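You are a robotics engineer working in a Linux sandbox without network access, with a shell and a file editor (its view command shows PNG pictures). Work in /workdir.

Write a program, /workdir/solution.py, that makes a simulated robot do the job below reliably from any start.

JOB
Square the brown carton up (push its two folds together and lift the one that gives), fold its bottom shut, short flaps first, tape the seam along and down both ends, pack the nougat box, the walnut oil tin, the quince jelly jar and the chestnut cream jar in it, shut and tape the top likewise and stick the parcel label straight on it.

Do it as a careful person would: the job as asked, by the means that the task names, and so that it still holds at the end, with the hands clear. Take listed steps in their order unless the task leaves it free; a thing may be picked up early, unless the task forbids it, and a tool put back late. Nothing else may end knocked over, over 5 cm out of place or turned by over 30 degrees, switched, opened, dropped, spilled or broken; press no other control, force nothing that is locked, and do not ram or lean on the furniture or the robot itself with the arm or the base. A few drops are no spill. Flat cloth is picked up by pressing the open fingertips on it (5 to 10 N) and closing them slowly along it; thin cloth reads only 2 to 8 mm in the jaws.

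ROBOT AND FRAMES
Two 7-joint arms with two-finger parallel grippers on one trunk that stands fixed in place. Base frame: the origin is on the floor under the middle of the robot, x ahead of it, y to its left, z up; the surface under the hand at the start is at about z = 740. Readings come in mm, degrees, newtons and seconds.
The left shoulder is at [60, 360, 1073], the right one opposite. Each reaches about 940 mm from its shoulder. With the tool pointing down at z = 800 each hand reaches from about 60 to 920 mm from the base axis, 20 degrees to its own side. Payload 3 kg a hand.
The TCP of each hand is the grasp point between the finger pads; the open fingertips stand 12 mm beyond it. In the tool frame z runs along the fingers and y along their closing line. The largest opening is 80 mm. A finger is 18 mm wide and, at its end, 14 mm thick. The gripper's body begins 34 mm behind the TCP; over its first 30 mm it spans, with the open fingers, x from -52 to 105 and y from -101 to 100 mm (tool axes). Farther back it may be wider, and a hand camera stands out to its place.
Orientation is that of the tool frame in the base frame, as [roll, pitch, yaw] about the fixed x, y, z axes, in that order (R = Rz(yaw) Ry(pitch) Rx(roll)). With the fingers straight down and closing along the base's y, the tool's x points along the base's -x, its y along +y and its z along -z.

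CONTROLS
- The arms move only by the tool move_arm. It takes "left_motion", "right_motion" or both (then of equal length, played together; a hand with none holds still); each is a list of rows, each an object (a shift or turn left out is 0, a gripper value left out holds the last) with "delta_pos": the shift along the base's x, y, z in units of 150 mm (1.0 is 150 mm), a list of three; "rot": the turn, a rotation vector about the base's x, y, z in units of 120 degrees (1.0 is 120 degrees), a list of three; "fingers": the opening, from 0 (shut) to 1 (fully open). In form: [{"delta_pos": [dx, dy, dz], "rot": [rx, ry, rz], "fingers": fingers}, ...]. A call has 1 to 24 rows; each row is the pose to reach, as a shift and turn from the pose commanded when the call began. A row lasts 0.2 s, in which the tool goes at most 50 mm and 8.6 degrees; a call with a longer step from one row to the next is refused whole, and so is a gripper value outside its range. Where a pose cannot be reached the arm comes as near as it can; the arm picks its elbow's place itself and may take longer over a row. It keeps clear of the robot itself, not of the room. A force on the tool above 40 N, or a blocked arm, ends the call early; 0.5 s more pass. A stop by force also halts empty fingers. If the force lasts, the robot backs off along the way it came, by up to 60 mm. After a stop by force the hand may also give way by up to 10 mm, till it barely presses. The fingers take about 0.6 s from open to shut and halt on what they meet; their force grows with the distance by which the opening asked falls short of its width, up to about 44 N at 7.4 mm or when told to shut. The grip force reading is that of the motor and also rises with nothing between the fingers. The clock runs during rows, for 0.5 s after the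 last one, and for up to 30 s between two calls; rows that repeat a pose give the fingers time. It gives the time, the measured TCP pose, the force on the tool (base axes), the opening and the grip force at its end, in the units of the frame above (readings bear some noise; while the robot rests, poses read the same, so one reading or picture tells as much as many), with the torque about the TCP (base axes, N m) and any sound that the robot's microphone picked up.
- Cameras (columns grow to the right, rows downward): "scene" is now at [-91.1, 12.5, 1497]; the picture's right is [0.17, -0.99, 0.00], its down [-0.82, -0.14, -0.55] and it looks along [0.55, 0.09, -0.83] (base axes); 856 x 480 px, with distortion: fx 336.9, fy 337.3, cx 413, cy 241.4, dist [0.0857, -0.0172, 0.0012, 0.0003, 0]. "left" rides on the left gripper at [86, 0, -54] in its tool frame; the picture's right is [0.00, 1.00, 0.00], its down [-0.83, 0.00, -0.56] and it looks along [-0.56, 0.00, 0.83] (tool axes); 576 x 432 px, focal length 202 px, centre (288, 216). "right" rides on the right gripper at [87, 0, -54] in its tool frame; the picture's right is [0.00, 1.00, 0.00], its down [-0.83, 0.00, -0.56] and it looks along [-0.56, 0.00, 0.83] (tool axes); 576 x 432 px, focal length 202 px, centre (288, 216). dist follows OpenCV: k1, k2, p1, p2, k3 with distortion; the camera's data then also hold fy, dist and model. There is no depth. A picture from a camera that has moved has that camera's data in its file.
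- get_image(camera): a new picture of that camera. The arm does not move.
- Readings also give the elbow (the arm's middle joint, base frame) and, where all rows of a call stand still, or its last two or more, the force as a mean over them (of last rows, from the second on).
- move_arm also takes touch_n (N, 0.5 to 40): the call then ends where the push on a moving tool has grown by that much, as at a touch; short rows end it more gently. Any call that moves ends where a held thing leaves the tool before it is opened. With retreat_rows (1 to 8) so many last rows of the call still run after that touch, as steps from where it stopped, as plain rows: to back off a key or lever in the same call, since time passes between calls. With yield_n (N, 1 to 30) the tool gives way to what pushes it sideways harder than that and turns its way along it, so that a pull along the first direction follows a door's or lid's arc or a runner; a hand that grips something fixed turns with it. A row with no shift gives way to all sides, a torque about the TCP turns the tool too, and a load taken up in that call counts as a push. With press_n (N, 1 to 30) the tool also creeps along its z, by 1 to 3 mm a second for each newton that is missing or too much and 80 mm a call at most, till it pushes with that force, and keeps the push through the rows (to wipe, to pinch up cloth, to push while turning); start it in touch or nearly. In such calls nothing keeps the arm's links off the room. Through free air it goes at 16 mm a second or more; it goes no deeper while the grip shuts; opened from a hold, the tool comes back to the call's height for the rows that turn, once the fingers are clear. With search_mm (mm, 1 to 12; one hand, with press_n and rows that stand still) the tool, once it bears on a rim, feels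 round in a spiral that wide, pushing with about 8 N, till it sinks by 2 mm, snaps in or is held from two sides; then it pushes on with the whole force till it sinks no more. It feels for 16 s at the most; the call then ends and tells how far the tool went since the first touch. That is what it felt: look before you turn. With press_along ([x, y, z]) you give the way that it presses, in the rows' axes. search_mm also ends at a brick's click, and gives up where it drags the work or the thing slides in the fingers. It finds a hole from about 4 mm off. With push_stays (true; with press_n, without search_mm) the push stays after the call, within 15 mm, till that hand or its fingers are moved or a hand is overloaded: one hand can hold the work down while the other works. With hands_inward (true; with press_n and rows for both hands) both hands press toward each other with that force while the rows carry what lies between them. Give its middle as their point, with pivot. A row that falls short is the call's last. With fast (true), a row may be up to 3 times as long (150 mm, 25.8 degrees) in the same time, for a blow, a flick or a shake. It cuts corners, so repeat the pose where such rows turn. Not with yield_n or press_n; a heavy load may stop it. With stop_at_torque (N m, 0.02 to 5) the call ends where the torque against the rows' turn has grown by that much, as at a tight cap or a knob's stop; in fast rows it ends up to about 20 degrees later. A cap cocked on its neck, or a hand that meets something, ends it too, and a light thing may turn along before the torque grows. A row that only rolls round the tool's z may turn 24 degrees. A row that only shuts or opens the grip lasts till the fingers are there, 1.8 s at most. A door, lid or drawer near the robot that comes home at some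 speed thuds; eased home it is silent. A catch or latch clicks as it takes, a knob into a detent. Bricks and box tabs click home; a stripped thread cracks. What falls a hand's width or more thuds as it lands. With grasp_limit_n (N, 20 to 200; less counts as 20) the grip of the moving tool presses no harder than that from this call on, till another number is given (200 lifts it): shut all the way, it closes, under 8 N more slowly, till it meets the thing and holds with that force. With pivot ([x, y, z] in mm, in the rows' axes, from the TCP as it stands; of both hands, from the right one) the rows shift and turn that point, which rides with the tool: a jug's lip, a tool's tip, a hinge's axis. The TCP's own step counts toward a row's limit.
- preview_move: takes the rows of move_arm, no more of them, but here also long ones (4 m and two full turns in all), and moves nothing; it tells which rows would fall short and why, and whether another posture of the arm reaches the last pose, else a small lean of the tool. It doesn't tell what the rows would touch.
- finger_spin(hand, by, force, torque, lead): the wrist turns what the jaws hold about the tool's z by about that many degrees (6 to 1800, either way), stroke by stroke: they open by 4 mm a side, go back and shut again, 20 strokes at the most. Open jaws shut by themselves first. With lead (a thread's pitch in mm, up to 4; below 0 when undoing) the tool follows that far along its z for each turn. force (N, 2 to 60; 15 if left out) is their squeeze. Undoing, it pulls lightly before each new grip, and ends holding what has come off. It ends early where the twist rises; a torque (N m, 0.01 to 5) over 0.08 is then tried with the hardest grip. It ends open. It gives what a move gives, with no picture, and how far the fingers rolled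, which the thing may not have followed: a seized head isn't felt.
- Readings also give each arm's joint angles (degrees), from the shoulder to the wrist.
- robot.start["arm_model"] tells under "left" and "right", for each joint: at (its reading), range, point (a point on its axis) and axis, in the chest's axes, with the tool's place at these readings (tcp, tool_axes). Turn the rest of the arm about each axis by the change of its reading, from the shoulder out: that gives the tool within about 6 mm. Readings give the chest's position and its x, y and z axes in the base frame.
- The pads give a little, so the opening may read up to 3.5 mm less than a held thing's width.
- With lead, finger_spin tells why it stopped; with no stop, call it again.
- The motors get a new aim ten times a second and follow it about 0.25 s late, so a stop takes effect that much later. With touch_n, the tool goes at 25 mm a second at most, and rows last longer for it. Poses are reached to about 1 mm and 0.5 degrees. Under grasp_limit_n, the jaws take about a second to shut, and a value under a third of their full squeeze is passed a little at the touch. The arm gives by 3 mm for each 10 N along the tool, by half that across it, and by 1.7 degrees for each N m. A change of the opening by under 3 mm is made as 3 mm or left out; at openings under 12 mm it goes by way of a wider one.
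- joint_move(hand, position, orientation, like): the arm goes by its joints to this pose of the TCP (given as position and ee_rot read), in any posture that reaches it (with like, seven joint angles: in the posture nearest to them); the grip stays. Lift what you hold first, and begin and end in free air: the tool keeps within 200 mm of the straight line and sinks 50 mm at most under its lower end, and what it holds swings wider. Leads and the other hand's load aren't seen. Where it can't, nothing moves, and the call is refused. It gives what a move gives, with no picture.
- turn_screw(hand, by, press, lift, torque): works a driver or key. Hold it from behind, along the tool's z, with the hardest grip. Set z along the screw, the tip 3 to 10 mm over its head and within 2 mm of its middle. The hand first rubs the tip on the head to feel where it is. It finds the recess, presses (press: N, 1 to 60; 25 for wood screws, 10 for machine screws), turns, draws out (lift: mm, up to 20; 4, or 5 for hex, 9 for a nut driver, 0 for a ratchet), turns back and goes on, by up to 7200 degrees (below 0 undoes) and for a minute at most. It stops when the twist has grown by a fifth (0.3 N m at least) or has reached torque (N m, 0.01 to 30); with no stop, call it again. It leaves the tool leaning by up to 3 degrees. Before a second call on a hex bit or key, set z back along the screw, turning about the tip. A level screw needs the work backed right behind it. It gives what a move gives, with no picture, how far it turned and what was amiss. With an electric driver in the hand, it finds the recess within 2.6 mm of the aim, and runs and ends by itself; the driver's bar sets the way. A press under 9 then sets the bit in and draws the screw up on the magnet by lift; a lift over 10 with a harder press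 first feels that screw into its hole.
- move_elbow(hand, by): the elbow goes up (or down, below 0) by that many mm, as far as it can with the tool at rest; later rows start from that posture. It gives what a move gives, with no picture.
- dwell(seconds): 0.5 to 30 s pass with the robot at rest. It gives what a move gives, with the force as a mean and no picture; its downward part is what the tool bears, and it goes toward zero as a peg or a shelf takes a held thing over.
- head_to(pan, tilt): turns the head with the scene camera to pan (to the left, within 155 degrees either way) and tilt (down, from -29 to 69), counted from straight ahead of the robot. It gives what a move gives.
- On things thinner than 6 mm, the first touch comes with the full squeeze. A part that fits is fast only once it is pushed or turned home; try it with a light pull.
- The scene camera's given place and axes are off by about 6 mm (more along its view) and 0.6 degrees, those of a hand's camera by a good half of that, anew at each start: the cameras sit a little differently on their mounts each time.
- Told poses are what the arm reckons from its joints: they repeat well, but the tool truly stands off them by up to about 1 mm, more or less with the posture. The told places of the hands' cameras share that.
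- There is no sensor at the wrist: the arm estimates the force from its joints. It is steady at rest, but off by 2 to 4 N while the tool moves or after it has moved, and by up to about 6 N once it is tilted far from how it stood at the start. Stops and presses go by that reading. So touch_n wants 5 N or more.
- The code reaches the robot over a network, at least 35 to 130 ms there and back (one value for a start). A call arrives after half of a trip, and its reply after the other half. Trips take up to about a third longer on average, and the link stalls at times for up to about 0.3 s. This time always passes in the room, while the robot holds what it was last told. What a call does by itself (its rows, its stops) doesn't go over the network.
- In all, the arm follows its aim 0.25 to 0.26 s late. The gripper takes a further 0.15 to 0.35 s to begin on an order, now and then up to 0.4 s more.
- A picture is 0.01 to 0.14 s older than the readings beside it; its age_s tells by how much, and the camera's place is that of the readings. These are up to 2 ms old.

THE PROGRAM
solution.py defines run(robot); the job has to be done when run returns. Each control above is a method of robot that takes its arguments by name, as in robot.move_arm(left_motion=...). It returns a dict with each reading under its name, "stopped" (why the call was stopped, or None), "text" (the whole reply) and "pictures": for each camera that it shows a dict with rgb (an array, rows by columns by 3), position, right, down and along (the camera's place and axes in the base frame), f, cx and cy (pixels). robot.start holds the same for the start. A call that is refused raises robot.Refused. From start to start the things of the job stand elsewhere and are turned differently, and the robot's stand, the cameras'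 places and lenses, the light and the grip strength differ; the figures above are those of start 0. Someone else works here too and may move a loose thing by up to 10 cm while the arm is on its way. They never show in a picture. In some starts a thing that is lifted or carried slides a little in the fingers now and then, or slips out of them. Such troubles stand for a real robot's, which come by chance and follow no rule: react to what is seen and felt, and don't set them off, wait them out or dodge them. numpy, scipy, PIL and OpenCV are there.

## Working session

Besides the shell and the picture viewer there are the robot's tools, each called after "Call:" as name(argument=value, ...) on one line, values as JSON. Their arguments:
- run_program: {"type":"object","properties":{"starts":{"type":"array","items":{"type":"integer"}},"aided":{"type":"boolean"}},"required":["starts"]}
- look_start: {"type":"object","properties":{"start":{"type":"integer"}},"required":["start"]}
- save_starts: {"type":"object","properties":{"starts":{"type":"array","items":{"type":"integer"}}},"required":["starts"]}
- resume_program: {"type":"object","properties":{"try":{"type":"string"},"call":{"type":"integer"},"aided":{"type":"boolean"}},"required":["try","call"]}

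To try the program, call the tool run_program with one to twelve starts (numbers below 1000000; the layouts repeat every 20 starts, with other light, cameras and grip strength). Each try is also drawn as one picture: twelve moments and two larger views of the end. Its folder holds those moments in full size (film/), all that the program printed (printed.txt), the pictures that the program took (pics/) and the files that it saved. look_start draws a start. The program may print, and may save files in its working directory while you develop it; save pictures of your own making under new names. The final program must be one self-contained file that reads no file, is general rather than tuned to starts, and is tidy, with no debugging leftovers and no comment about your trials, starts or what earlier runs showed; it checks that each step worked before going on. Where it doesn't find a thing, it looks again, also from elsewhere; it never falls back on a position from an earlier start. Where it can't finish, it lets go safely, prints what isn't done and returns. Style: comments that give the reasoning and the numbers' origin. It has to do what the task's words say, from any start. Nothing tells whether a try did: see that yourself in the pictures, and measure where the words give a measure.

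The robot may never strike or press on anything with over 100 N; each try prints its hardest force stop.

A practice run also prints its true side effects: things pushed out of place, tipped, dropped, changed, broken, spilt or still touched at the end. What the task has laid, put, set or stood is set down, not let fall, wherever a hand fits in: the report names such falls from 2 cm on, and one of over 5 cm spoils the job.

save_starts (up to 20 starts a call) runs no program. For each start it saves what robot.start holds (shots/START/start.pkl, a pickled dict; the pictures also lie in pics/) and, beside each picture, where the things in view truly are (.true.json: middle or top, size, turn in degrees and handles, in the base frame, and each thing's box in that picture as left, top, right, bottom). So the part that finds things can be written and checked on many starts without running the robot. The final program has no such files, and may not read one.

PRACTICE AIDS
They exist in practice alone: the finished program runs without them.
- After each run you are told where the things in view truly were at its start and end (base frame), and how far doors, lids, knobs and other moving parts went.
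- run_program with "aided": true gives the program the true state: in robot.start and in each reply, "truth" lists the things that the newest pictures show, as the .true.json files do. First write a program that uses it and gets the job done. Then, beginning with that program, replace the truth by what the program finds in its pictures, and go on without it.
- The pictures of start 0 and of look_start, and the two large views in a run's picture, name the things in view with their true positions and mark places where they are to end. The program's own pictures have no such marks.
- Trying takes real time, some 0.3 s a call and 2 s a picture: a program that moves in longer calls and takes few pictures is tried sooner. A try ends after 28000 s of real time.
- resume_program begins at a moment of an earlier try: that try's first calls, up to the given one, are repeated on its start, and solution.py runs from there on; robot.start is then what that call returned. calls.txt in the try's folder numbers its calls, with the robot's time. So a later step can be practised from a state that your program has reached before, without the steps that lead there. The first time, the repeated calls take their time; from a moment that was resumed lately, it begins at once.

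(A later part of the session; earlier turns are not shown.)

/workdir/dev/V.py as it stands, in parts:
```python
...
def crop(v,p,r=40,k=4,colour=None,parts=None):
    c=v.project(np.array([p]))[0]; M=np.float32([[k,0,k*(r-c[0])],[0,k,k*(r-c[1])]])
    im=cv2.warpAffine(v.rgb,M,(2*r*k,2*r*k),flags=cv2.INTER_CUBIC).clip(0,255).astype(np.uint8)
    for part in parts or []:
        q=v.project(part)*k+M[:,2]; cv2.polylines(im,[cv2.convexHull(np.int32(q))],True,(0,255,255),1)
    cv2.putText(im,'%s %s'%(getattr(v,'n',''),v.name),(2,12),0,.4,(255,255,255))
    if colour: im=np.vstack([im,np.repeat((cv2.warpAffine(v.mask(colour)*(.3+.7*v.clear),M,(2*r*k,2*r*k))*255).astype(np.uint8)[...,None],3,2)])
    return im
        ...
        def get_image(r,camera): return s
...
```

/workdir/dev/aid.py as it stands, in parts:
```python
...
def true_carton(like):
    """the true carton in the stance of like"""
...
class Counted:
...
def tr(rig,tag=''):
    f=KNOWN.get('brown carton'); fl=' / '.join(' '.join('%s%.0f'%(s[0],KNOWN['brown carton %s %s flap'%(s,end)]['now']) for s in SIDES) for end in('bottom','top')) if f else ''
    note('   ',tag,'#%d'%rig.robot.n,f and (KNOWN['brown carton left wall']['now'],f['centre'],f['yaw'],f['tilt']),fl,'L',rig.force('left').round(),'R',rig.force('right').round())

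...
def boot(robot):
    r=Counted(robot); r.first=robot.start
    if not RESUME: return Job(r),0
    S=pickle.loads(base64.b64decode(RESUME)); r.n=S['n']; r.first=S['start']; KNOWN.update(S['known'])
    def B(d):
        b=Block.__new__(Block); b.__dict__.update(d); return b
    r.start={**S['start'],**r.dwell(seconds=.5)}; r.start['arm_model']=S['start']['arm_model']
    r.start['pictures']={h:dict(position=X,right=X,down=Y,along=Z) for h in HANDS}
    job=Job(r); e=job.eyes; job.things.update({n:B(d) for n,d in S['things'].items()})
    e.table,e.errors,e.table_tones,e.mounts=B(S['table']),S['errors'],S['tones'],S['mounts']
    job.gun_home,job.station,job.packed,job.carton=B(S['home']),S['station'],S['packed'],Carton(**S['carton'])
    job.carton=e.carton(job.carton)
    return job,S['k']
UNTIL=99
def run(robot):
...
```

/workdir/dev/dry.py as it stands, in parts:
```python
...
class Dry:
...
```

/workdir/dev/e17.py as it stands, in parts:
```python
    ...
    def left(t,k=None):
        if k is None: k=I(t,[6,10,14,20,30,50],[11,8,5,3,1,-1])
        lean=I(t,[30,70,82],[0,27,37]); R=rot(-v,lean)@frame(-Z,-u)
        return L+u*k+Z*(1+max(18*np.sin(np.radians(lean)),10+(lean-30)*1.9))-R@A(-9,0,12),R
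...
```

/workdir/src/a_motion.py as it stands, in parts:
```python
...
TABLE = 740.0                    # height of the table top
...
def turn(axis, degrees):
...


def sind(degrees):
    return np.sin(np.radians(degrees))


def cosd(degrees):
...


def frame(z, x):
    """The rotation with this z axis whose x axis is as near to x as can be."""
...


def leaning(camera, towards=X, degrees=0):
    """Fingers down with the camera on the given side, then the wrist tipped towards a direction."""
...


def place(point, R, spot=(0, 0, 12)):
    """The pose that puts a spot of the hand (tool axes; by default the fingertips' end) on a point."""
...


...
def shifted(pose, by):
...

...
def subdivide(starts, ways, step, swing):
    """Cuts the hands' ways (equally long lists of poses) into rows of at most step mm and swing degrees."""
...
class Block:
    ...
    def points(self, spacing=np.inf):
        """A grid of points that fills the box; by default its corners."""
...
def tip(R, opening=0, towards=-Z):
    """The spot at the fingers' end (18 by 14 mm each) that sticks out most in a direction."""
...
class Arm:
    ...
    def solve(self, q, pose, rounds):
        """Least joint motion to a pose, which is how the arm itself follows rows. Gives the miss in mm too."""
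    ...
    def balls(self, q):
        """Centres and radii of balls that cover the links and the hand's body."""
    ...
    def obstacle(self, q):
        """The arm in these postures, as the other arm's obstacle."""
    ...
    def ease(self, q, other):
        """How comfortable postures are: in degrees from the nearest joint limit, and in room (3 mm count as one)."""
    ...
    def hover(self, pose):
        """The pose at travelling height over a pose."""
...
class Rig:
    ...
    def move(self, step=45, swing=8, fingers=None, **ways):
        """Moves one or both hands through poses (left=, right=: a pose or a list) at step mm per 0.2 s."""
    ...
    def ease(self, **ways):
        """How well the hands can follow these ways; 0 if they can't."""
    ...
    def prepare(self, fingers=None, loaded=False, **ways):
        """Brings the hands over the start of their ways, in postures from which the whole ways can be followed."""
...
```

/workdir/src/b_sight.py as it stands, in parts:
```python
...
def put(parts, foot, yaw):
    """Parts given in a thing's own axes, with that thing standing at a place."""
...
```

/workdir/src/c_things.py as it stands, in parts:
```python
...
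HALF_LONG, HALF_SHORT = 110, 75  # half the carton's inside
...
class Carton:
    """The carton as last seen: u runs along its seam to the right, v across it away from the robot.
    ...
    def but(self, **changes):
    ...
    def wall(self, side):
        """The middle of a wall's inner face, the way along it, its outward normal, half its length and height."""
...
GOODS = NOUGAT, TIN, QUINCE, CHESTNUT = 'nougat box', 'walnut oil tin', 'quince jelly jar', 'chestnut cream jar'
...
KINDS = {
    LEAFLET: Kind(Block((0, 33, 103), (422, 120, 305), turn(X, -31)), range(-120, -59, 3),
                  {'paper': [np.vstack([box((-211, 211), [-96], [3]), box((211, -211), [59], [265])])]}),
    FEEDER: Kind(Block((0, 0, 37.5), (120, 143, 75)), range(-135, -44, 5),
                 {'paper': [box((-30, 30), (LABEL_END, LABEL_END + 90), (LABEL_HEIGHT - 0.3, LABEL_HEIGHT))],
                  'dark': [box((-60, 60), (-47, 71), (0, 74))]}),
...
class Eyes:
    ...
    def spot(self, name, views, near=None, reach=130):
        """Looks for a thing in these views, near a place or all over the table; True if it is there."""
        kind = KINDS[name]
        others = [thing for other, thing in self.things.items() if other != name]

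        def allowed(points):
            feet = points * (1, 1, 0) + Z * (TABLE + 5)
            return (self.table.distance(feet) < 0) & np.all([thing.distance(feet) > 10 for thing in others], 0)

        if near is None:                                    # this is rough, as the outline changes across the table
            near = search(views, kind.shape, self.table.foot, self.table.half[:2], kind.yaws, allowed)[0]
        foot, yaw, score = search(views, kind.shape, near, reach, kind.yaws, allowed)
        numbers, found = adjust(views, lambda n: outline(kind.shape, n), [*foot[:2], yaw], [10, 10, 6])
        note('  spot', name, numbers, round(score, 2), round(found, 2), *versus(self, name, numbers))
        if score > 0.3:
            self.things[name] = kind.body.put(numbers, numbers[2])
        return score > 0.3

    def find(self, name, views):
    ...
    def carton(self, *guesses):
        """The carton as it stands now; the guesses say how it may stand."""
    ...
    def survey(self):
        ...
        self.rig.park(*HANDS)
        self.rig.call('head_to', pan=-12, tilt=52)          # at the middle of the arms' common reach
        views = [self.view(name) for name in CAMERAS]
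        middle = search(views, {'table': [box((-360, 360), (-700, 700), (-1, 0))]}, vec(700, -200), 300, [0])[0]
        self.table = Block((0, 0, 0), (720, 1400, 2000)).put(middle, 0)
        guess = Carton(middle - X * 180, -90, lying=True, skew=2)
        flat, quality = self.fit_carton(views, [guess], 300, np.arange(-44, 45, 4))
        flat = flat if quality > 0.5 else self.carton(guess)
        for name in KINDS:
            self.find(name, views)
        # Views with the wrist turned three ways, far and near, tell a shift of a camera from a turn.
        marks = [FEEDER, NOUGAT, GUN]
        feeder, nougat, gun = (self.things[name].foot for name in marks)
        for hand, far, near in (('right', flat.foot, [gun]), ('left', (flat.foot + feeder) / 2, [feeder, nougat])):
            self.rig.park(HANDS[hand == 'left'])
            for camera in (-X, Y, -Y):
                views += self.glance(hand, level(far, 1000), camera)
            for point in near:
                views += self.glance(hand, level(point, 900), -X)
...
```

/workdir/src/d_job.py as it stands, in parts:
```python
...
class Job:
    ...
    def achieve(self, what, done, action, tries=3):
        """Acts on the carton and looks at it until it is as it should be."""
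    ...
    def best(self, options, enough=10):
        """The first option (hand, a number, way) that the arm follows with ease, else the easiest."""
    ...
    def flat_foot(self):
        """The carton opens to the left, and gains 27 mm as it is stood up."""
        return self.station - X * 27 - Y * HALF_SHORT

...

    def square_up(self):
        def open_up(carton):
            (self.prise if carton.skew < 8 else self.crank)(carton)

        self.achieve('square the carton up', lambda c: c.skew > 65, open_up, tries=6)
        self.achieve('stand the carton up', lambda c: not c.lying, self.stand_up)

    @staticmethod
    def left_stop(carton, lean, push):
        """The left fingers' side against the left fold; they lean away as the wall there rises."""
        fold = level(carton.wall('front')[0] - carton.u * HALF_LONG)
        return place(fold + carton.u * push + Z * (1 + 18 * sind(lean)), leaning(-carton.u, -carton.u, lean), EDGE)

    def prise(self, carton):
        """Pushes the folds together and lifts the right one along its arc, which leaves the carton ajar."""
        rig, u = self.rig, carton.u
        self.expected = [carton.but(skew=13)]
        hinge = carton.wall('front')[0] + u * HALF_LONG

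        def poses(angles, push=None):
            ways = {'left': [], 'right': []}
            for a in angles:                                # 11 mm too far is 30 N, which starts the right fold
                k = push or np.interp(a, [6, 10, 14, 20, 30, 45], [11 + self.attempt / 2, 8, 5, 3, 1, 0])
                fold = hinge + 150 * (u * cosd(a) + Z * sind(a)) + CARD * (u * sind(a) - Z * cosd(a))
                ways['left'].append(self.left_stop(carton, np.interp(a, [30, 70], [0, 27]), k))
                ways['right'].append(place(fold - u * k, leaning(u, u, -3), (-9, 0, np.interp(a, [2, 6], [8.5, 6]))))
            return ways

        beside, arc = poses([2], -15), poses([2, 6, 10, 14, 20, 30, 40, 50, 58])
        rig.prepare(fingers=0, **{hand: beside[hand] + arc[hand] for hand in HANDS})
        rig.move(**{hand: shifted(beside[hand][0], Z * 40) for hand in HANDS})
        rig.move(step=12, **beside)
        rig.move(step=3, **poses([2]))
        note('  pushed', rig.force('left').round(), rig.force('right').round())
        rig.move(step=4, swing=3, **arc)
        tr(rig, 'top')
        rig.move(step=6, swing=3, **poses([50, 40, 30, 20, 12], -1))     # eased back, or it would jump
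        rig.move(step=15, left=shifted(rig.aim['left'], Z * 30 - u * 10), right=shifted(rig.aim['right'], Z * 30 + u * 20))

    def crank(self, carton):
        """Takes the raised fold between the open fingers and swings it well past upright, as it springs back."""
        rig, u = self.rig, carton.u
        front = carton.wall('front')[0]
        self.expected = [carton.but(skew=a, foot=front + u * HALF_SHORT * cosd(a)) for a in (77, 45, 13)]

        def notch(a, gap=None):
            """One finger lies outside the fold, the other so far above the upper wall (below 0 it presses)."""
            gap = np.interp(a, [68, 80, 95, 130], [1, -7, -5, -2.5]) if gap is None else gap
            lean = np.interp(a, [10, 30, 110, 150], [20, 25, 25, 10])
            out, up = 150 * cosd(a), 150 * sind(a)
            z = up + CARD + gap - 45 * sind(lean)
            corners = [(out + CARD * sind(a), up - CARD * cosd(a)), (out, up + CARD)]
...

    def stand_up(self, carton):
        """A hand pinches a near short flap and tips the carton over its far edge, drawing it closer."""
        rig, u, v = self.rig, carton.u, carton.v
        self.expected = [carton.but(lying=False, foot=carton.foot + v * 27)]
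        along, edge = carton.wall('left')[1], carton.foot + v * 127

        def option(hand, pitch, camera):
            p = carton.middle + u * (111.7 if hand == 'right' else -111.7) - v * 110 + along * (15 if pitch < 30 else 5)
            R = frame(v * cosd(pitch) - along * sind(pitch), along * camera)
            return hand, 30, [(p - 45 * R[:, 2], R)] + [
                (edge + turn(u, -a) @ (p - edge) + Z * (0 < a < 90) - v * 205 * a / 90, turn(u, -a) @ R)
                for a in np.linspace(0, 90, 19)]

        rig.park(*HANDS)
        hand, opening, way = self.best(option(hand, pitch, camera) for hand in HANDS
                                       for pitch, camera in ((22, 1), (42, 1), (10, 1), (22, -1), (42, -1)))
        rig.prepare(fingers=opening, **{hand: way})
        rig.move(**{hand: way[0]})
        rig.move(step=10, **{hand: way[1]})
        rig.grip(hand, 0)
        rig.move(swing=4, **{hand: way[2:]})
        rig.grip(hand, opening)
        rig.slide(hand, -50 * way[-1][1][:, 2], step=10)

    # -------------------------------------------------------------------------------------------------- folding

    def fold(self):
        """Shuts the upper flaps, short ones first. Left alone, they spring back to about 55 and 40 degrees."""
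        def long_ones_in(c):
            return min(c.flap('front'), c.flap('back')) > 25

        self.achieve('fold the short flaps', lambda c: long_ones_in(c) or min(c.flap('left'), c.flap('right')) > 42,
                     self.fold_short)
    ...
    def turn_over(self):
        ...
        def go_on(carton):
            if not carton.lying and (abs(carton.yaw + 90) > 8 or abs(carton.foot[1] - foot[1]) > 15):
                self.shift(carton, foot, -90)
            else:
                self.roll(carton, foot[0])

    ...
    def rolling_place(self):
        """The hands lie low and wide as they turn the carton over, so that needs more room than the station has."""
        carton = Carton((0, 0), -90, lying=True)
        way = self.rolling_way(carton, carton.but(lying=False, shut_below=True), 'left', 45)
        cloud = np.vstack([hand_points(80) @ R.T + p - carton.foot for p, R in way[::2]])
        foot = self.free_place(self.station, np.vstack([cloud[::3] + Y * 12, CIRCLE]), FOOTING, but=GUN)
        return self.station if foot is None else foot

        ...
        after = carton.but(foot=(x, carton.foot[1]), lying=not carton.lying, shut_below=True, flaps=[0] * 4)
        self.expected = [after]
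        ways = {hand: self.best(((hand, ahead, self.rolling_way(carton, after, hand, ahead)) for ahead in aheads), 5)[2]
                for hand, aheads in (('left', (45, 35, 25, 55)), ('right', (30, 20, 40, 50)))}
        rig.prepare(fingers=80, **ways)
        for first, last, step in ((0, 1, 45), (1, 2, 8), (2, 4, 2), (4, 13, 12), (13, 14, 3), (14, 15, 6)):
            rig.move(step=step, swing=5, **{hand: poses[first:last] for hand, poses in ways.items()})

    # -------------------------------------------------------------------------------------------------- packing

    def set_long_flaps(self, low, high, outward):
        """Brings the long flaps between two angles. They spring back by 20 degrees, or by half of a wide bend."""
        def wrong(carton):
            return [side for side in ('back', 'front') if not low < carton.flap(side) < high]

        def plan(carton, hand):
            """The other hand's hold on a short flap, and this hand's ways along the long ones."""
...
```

View /workdir/v/a.jpg

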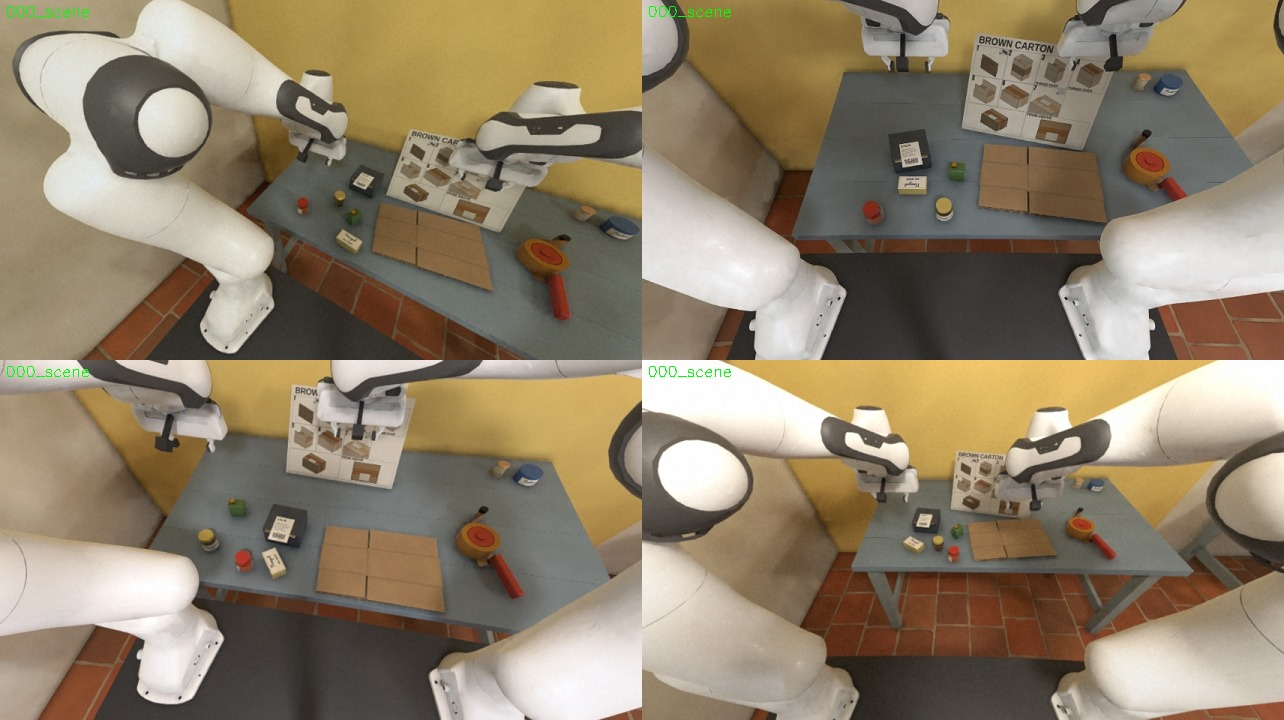

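```bash
cd /workdir && python3 - <<'EOF'
p='src/c_things.py'; s=open(p).read()
s=s.replace('''        if score > 0.3:
            self.things[name] = kind.body.put(numbers, numbers[2])
        return score > 0.3
''','''        if score < 0.3 or found < 0.2:
            return False
        self.things[name] = kind.body.put(numbers, numbers[2])
        return True
''')
s=s.replace('''        for name in KINDS:
            self.spot(name, views, self.things[name].foot, 40)
''','''        for name in KINDS:                                  # anew, as an arm may have hidden a good at first
            self.spot(name, views, None if name in GOODS else self.things[name].foot, 60)
''')
open(p,'w').write(s)
p='src/d_job.py'; s=open(p).read()
a=s.index('    def stand_up(self, carton):'); b=s.index('    # -------------------------------------------------------------------------------------------------- folding')
open('dev/old_stand_up.py','w').write(s[a:b]); s=s[:a]+s[b:]
s=s.replace("self.achieve('stand the carton up', lambda c: not c.lying, self.stand_up)","self.achieve('stand the carton up', lambda c: not c.lying, lambda c: self.roll(c, self.station))")
a=s.index('    @staticmethod\n    def rolling_way'); b=s.index('    # -------------------------------------------------------------------------------------------------- packing')
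s=s[:a]+'''    @staticmethod
    def rolling_way(carton, after, hand, ahead):
        """A finger's back presses on an end wall; at 48 degrees the hand's body clears the carton.

        A lying carton is taken above its middle, to keep the hands off the table. If it is still open it leans
        to the right, so it is taken near the top, and higher on the right: the squeeze then holds it square.
        """
        u, side = carton.u, 1 if hand == 'right' else -1
        up = 20 if carton.shut_below else 42
        contact = (Z * (up + 3 * side * (not carton.shut_below)) - carton.v * 25) * carton.lying
        square = carton.but(skew=90, foot=carton.foot + u * up * cosd(carton.skew) * carton.lying)
        sag = Z * (HALF_SHORT + up) * (1 - sind(carton.skew)) * carton.lying
        was, will = square.middle[2] - TABLE, after.middle[2] - TABLE + 2 * carton.lying

        def at(angle, squeeze, lift):
            R = turn(u, ahead - angle) @ leaning(-carton.v, u * side, 48)
            middle = square.foot + (after.foot - square.foot) * angle / 90 + Z * (
                was * cosd(angle) + will * sind(angle) + lift)
            return place(middle + turn(u, -angle) @ contact + u * side * (113.5 - squeeze), R, tip(R, 80, -u * side))

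        return ([shifted(at(0, gap, 0), -sag) for gap in (-25, -3)] + [at(0, 5, 0)]
                + [at(a, 5, 5) for a in range(0, 91, 10)] + [at(90, 5, 0), at(90, -20, 0)])

    def roll(self, carton, foot):
        """Squeezes the end walls between both hands and rolls the top away by a quarter turn, on to this place."""
        rig = self.rig
        after = carton.but(foot=foot, lying=not carton.lying, shut_below=carton.shut_below or not carton.lying,
                           flaps=[0] * 4)
        self.expected = [after]
        ways = {hand: self.best(((hand, ahead, self.rolling_way(carton, after, hand, ahead)) for ahead in aheads), 5)[2]
                for hand, aheads in (('left', (45, 35, 25, 55)), ('right', (30, 20, 40, 50)))}
        rig.prepare(fingers=80, **ways)
        for first, last, step in ((0, 1, 45), (1, 2, 8), (2, 4, 2), (4, 13, 12), (13, 14, 3), (14, 15, 6)):
            rig.move(step=step, swing=5, **{hand: poses[first:last] for hand, poses in ways.items()})
            tr(rig, 'roll %d' % last)

'''+s[b:]
s=s.replace("self.roll(carton, foot[0])","self.roll(carton, foot)")
s=s.replace('''        carton = Carton((0, 0), -90, lying=True)
        way = self.rolling_way(carton, carton.but(lying=False, shut_below=True), 'left', 45)''','''        carton = Carton((0, 0), -90, lying=True, shut_below=True)
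        way = self.rolling_way(carton, carton.but(lying=False), 'left', 45)''')
s=s.replace('''        """The carton opens to the left, and gains 27 mm as it is stood up."""
        return self.station - X * 27 - Y * HALF_SHORT''','''        """The carton opens to the left."""
        return self.station - X * 15 - Y * HALF_SHORT''')
open(p,'w').write(s)
p='dev/aid.py'; s=open(p).read()
s=s.replace('''    job.carton=e.carton(job.carton)
''','''    if CALL:
        r.n=CALL+1; job.carton=true_carton(job.carton.but(**STANCE))
    for n in FIX: t=KNOWN[n]; job.things[n]=KINDS[n].body.put(t['centre'],t['yaw'])
    job.carton=e.carton(job.carton)
''').replace("UNTIL=99","UNTIL=99; CALL=0; STANCE={}; FIX=[]")
s=s.replace("    if CALL:\n","    if CALL:\n        r.get_image(camera='scene')\n")
open(p,'w').write(s)
EOF
sed -i 's/x.split(.=.)\[0\].upper(),x.split(.=.)\[1\]/x.split("=")[0].upper(),x.split("=",1)[1]/' dev/rs
WHY=1 dev/dd 6 5; dev/rs 080 1 call=163 "fix=[TIN]"
```

```text
6 (67s): station [ 500. -270.] table; gun [ 460. -720.] -165; roll:best2=13; tape at [ 500. -170.] -60; roll:best4=5; stow:best14=20; bend:best2=4; gun [ 514. -526.] 10 | HITS {}
5 (76s): station [ 470. -350.] table; move_gun:best2=15; gun [ 420. -870.] -165; roll:best2=10; tape at [ 470. -230.] -60; roll:best2=8; stow:best4=18; stow:best7=15; stow:best13=19; stow:best14=21; bend:best2=3; tape at [ 460. -190.] -60; gun [ 429. -592.] 26 | HITS {'roll/waln': -9, 'bend/leaf': -5}
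080_start6 call 115
```

Call:
resume_program(try="080_start6", call=163, aided=true)

```text
start 6: the program ran to its end; ended at 578 s after 168 calls; force stops 8, the hardest at 41 N; side effects: none; picture: runs/081_start6/film.png
truly, at the start (base frame, mm): brown carton middle [485.0, -125.0, 742.0], turned -90.0 degrees; nougat box middle [549.0, 222.0, 757.0], turned -14.0 degrees; brown carton inside top [440.0, -125.0, 818.0], turned -90.0 degrees; walnut oil tin middle [487.0, 105.0, 773.0], turned -118.0 degrees; quince jelly jar middle [373.0, 29.0, 771.0], turned -16.0 degrees; chestnut cream jar middle [436.0, 193.0, 771.0], turned 61.0 degrees; parcel label middle [593.0, 110.0, 815.0], turned -90.0 degrees; brown carton back top flap middle [574.0, -275.0, 751.0], turned to 0.0 degrees (shut 90.0, open 0.0); brown carton back wall middle [485.0, -275.0, 751.0], turned to 178.0 degrees (shut 90.0, open 0.0); label feeder middle [631.0, 110.0, 777.0], turned -90.0 degrees; leaflet middle [834.0, -200.0, 873.0], turned -90.0 degrees; brown carton front top flap middle [574.0, -125.0, 742.0], turned to 0.0 degrees (shut 90.0, open 0.0); brown carton left top flap middle [570.0, -90.0, 748.0], turned to 0.0 degrees (shut 90.0, open 0.0); brown carton back bottom flap middle [396.0, -275.0, 751.0], turned to 0.0 degrees (shut 90.0, open 0.0); brown carton left wall middle [485.0, -90.0, 748.0], turned to 2.0 degrees (shut 90.0, open 0.0); red tape gun middle [514.0, -526.0, 769.0], turned 10.0 degrees
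truly, at the end (base frame, mm): brown carton middle [475.0, -177.0, 742.0], turned -89.0 degrees; nougat box middle [549.0, 222.0, 757.0], turned -14.0 degrees; walnut oil tin middle [494.0, 121.0, 773.0], turned -115.0 degrees; quince jelly jar middle [372.0, 30.0, 771.0], turned -16.0 degrees; chestnut cream jar middle [436.0, 193.0, 771.0], turned 61.0 degrees; parcel label middle [593.0, 110.0, 815.0], turned -90.0 degrees; brown carton left bottom flap middle [389.0, -89.0, 816.0], turned to 0.0 degrees (shut 90.0, open 0.0); brown carton left wall middle [474.0, -88.0, 816.0], turned to 72.6 degrees (shut 90.0, open 0.0); brown carton back wall middle [475.0, -222.0, 889.0], turned to 107.4 degrees (shut 90.0, open 0.0); brown carton back bottom flap middle [387.0, -223.0, 889.0], turned to 0.0 degrees (shut 90.0, open 0.0); brown carton left top flap middle [559.0, -87.0, 816.0], turned to 0.0 degrees (shut 90.0, open 0.0); brown carton back top flap middle [564.0, -221.0, 889.0], turned to 0.0 degrees (shut 90.0, open 0.0); red tape gun middle [462.0, -721.0, 769.0], turned -165.0 degrees; brown carton right bottom flap middle [391.0, -312.0, 815.0], turned to -0.0 degrees (shut 90.0, open 0.0); brown carton right wall middle [476.0, -312.0, 815.0], turned to 72.6 degrees (shut 90.0, open 0.0); label feeder middle [631.0, 110.0, 777.0], turned -90.0 degrees
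truly, parts that move: brown carton back top flap turns from 90 (shut) to 0 (open) degrees: 0 at the start, 0 to 0 on the way, 0 at the end; brown carton back wall turns from 90 (shut) to 0 (open) degrees: 178 at the start, 48.3 to 178 on the way, 107.4 at the end; brown carton front top flap turns from 90 (shut) to 0 (open) degrees: 0 at the start, 0 to 0.1 on the way, 0 at the end; brown carton left top flap turns from 90 (shut) to 0 (open) degrees: 0 at the start, 0 to 0 on the way, 0 at the end; brown carton back bottom flap turns from 90 (shut) to 0 (open) degrees: 0 at the start, 0 to 0 on the way, 0 at the end; brown carton left wall turns from 90 (shut) to 0 (open) degrees: 2 at the start, 2 to 131.7 on the way, 72.6 at the end; brown carton front bottom flap turns from 90 (shut) to 0 (open) degrees: 0 at the start, 0 to 0 on the way, 0 at the end; brown carton left bottom flap turns from 90 (shut) to 0 (open) degrees: 0 at the start, 0 to 0 on the way, 0 at the end
While trying to square the carton up: stopped in row 8 (left hand): the force on the tool passed its limit at 40 N (the readings are from after the stop); the commanded pose is now the measured one
While trying to square the carton up: stopped in row 8 (left hand): the force on the tool passed its limit at 40 N (the readings are from after the stop); the commanded pose is now the measured one
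While trying to square the carton up: stopped in row 6 (left hand): the force on the tool passed its limit at 40 N (the readings are from after the stop); the commanded pose is now the measured one
While trying to square the carton up: stopped in row 9 (left hand): the force on the tool passed its limit at 41 N (the readings are from after the stop); the commanded pose is now the measured one
While trying to stand the carton up: stopped in row 7 (left hand): the force on the tool passed its limit at 40 N (the readings are from after the stop); the commanded pose is now the measured one
While trying to stand the carton up: stopped in row 7 (left hand): the force on the tool passed its limit at 40 N (the readings are from after the stop); the commanded pose is now the measured one
While trying to stand the carton up: stopped in row 7 (left hand): the force on the tool passed its limit at 40 N (the readings are from after the stop); the commanded pose is now the measured one
```

```bash
cd /workdir && dev/show | grep -v '^  plan' | cut -c1-220
```

```text
  carton [ 475.5 -237.8  -89.7   28.7    2.4    0.1   -0.4    0.4] 0.93 0.97 ERR [0.7 0.5] 0.3 -0.2 [ 2.4  0.1 -0.4  0.4]
== 1 square the carton up #172 6s
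ACT square the carton up open_up #172
  #177 STOP stopped in row 8 (left hand): the force on the tool passed its limit at 40 N (the readings are from after the stop); the commanded pose is now the mea
TROUBLE square the carton up stopped in row 8 (left hand): the force on the tool passed its limit at 40 N (the readings are from after the stop); the commanded pose is now the measured one
  carton [ 475.8 -237.5  -89.5   28.4    1.9    0.1    0.9   -0.3] 0.94 0.94 ERR [1.  0.7] 0.5 -0.5 [ 1.9  0.1  0.9 -0.3]
     #191 (28.9, [474.0, -173.0, 742.0], -90.0, 0) f0 r-0 b0 l0 / f0 r-0 b0 l0 L [ 2.  0. -2.] R [0. 0. 2.]
ACT square the carton up open_up #191
  #196 STOP stopped in row 8 (left hand): the force on the tool passed its limit at 40 N (the readings are from after the stop); the commanded pose is now the mea
TROUBLE square the carton up stopped in row 8 (left hand): the force on the tool passed its limit at 40 N (the readings are from after the stop); the commanded pose is now the measured one
  carton [ 475.4 -237.7  -89.6   28.2    2.4    0.1    1.5    0.6] 0.94 0.96 ERR [0.6 0.5] 0.4 -0.7 [2.4 0.1 1.5 0.6]
     #210 (28.9, [474.0, -173.0, 742.0], -90.0, 0) f0 r-0 b0 l0 / f0 r-0 b0 l0 L [-1. -0. -2.] R [-0.  1.  1.]
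ACT square the carton up open_up #210
  #216 STOP stopped in row 6 (left hand): the force on the tool passed its limit at 40 N (the readings are from after the stop); the commanded pose is now the mea
TROUBLE square the carton up stopped in row 6 (left hand): the force on the tool passed its limit at 40 N (the readings are from after the stop); the commanded pose is now the measured one
  carton [ 475.6 -237.6  -89.7   28.4    2.    -0.2    1.8    0.2] 0.93 0.96 ERR [0.9 0.6] 0.3 -0.5 [ 2.  -0.2  1.8  0.2]
     #230 (28.9, [474.0, -173.0, 742.0], -90.0, 0) f0 r-0 b0 l0 / f0 r-0 b0 l0 L [-0.  2. -2.] R [-1.  1.  1.]
ACT square the carton up open_up #230
  #236 STOP stopped in row 9 (left hand): the force on the tool passed its limit at 41 N (the readings are from after the stop); the commanded pose is now the mea
TROUBLE square the carton up stopped in row 9 (left hand): the force on the tool passed its limit at 41 N (the readings are from after the stop); the commanded pose is now the measured one
  carton [ 475.  -238.6  -89.7   25.3    2.7    0.7    1.7    0.2] 0.92 0.96 ERR [0.5 0.6] 0.3 -0.4 [2.7 0.7 1.7 0.2]
     #250 (25.7, [474.0, -172.0, 742.0], -90.0, 0) f0 r-0 b0 l0 / f0 r-0 b0 l0 L [ 1.  0. -1.] R [-1.  1.  2.]
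ACT square the carton up open_up #250
    at 80 #259 (79.6, [475.0, -172.0, 742.0], -89.0, 0) f0 r-0 b0 l0 / f0 r-0 b0 l0 L [ 2.  5. -0.] R [-3. -5. 16.]
    at 131 #263 (131.7, [475.0, -173.0, 742.0], -90.0, 0) f0 r-0 b0 l0 / f0 r-0 b0 l0 L [-0.  2. -0.] R [-0.  1.  5.]
  carton [ 475.9 -199.1  -89.3   73.     2.6    0.4   -0.5    0. ] 0.84 0.96 ERR [0.9 0.6] -0.3 0.4 [ 2.6  0.4 -0.5  0. ]
     #277 (72.6, [475.0, -177.0, 742.0], -89.0, 0) f0 r-0 b0 l0 / f0 r-0 b0 l0 L [ 2.  1. -2.] R [-0.  0.  1.]
ACT stand the carton up <lambda> #277
  best 2 14
  best 1 25
  #282 STOP stopped in row 7 (left hand): the force on the tool passed its limit at 40 N (the readings are from after the stop); the commanded pose is now the mea
TROUBLE stand the carton up stopped in row 7 (left hand): the force on the tool passed its limit at 40 N (the readings are from after the stop); the commanded pose is now the measured one
  carton [ 476.1 -199.4  -89.6   73.4    2.2    0.5    0.1    0. ] 0.88 0.96 ERR [1.1 0.3] -0.6 0.8 [2.2 0.5 0.1 0. ]
     #296 (72.6, [475.0, -177.0, 742.0], -89.0, 0) f0 r-0 b0 l0 / f0 r-0 b0 l0 L [ 0. -2. -1.] R [1. 1. 0.]
ACT stand the carton up <lambda> #296
  best 2 14
  best 1 25
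  #299 STOP stopped in row 7 (left hand): the force on the tool passed its limit at 40 N (the readings are from after the stop); the commanded pose is now the mea
TROUBLE stand the carton up stopped in row 7 (left hand): the force on the tool passed its limit at 40 N (the readings are from after the stop); the commanded pose is now the measured one
  carton [ 476.1 -199.4  -89.6   73.3    2.1    0.9    0.1    0.2] 0.88 0.91 ERR [1.1 0.3] -0.6 0.7 [2.1 0.9 0.1 0.2]
     #313 (72.6, [475.0, -177.0, 742.0], -89.0, 0) f0 r-0 b0 l0 / f0 r-0 b0 l0 L [-1. -2. -1.] R [-1.  0.  1.]
ACT stand the carton up <lambda> #313
  best 2 14
  best 1 25
  #316 STOP stopped in row 7 (left hand): the force on the tool passed its limit at 40 N (the readings are from after the stop); the commanded pose is now the mea
TROUBLE stand the carton up stopped in row 7 (left hand): the force on the tool passed its limit at 40 N (the readings are from after the stop); the commanded pose is now the measured one
  carton [ 475.9 -199.3  -89.5   73.5    2.4    0.7    0.1   -0.3] 0.88 0.95 ERR [0.9 0.4] -0.5 0.9 [ 2.4  0.7  0.1 -0.3]
     #330 (72.6, [475.0, -177.0, 742.0], -89.0, 0) f0 r-0 b0 l0 / f0 r-0 b0 l0 L [-0.  2. -0.] R [-0.  0.  2.]
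GAVE UP could not stand the carton up
```

```bash
cd /workdir && ls runs/081_start6/film runs/081_start6/pics | head -30 | tr '\n' ' '; head -5 runs/081_start6/calls.txt; sed -n 136,165p runs/080_start6/calls.txt | tr '\n' ';'; python3 -c "
from PIL import Image
im=Image.open('runs/081_start6/film.png'); im.crop((0,0,1280,600)).save('v/a.png')"
```

```text
runs/081_start6/film: 00_0s.png 01_32s.png 02_74s.png 03_101s.png 04_137s.png 05_173s.png 06_248s.png 07_305s.png 08_354s.png 09_417s.png 10_523s.png 11_578s.png  runs/081_start6/pics: 195_right.json 195_right.png 197_scene.json 197_scene.png 201_scene.json 201_scene.png 203_left.json 203_left.png 205_right.json 205_right.png 221_scene.json 221_scene.png 223_left.json 223_left.png 225_right.json 1 1.0 s move_arm
2 2.2 s move_arm
3 4.2 s joint_move
4 9.7 s move_arm
5 14.7 s move_arm
136 234.8 s get_image;137 237.3 s move_arm;138 240.3 s move_arm;139 241.5 s move_arm;140 242.3 s move_arm;141 244.5 s move_arm;142 246.9 s move_arm;143 248.1 s move_arm;144 253.5 s move_arm;145 258.6 s move_arm;146 260.6 s move_arm;147 263.2 s move_arm;148 268.6 s move_arm;149 272.4 s move_arm;150 277.8 s move_arm;151 282.4 s move_arm;152 287.8 s move_arm;153 290.4 s move_arm;154 293.2 s move_arm;155 294.8 s move_arm;156 296.3 s move_arm;157 299.4 s move_arm;158 300.6 s dwell;159 300.6 s get_image;160 301.8 s dwell;161 301.9 s get_image;162 303.0 s dwell;163 303.1 s get_image;164 306.7 s joint_move;165 307.8 s move_arm;
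```

View /workdir/v/a.png

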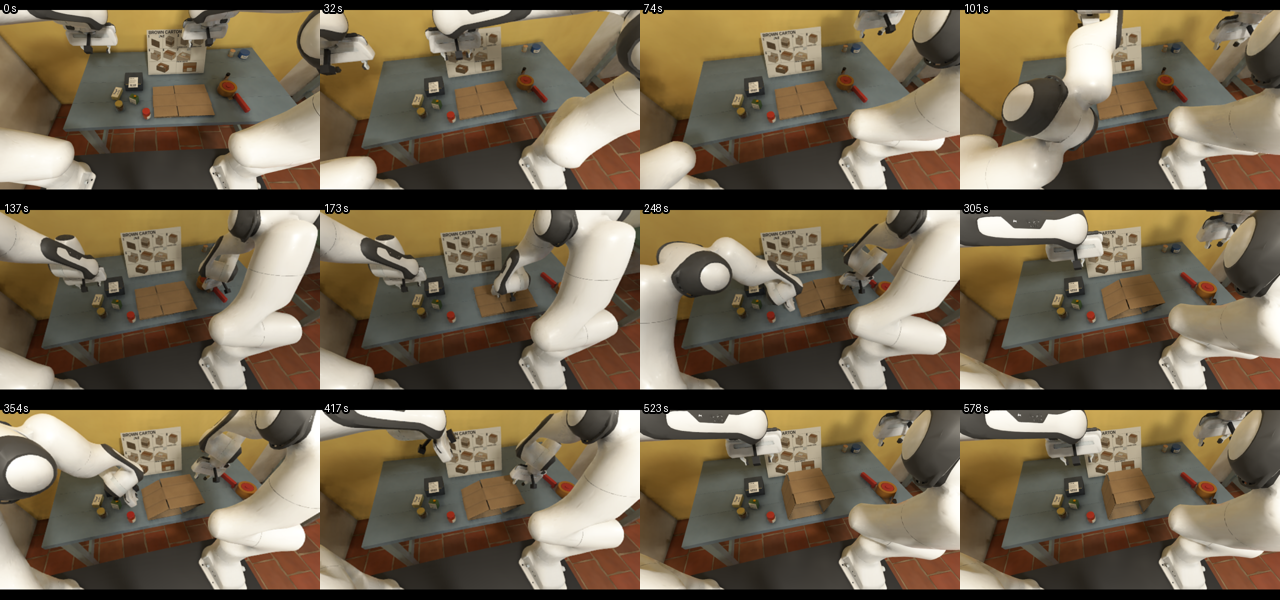

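```bash
cd /workdir && cat > /tmp/t.py <<'EOF'
import sys; sys.argv=['x']
exec(open('/workdir/dev/dry.py').read())
d=Dry(6); job=Job(Counted(d)); rig=job.rig; S['things']={}
carton=Carton((478.8,-285.3),-89.5,lying=True,skew=71.5)
u,v=carton.u,carton.v; along=carton.wall('left')[1]
p = carton.middle - u*111.7 - v * 110 + along * 15; R=frame(v * cosd(22) - along * sind(22), along)
arm=rig.arms['left']; q=np.radians([[86,9,-5,113,-72,78,-81.]]); goal=(p-45*R[:,2],R)
B=rig.arms['right']; ob=B.obstacle(np.radians([[-37,-25,-1,135,-1,69,-38.]]))[0]
for pose in subdivide({0:arm.hover(goal)},{0:[goal]},45,8)[0]:
    q,_=arm.solve(q,pose,4); c,r=arm.balls(q); c=c[0]; base=B.points[0]
    col=np.linalg.norm(c-np.minimum(base,base+Z*(c[:,2:]-base[2])),axis=1)-r
    sys.stdout.write('%s col %.0f ball %d at %s other %.0f\n'%(pose[0],col.min(),col.argmin(),c[col.argmin()],arm.ease(q,ob)[1][0]*3))
sys.stdout.write(str(B.points)+'\n')
EOF
python3 /tmp/t.py
```

```text
[ 326.2 -185.  1089.3] col 188 ball 14 at [ 233.6 -197.7 1124.8] other 96
[ 326.2 -185.  1048.5] col 180 ball 13 at [ 211.2 -183.1 1106.2] other 98
[ 326.2 -185.  1007.8] col 175 ball 12 at [ 189.9 -170.5 1089.8] other 95
[ 326.2 -185.   967. ] col 170 ball 9 at [ 148.4 -147.3 1099.6] other 97
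[ 326.2 -185.   926.3] col 165 ball 9 at [ 150.3 -151.4 1062.5] other 96
[ 326.2 -185.   885.6] col 162 ball 9 at [ 152.1 -155.4 1025. ] other 97
[ 326.2 -185.   844.8] col 159 ball 9 at [ 153.7 -159.3  986.9] other 65
[[  59.9 -359.9 1073. ]
 [  59.9 -359.9 1073. ]
 [  38.  -362.1 1388.2]
 [ 118.9 -346.9 1394. ]
 [ 491.6 -277.2 1291.5]
 [ 491.6 -277.2 1291.5]
 [ 578.1 -261.1 1184.5]]
```

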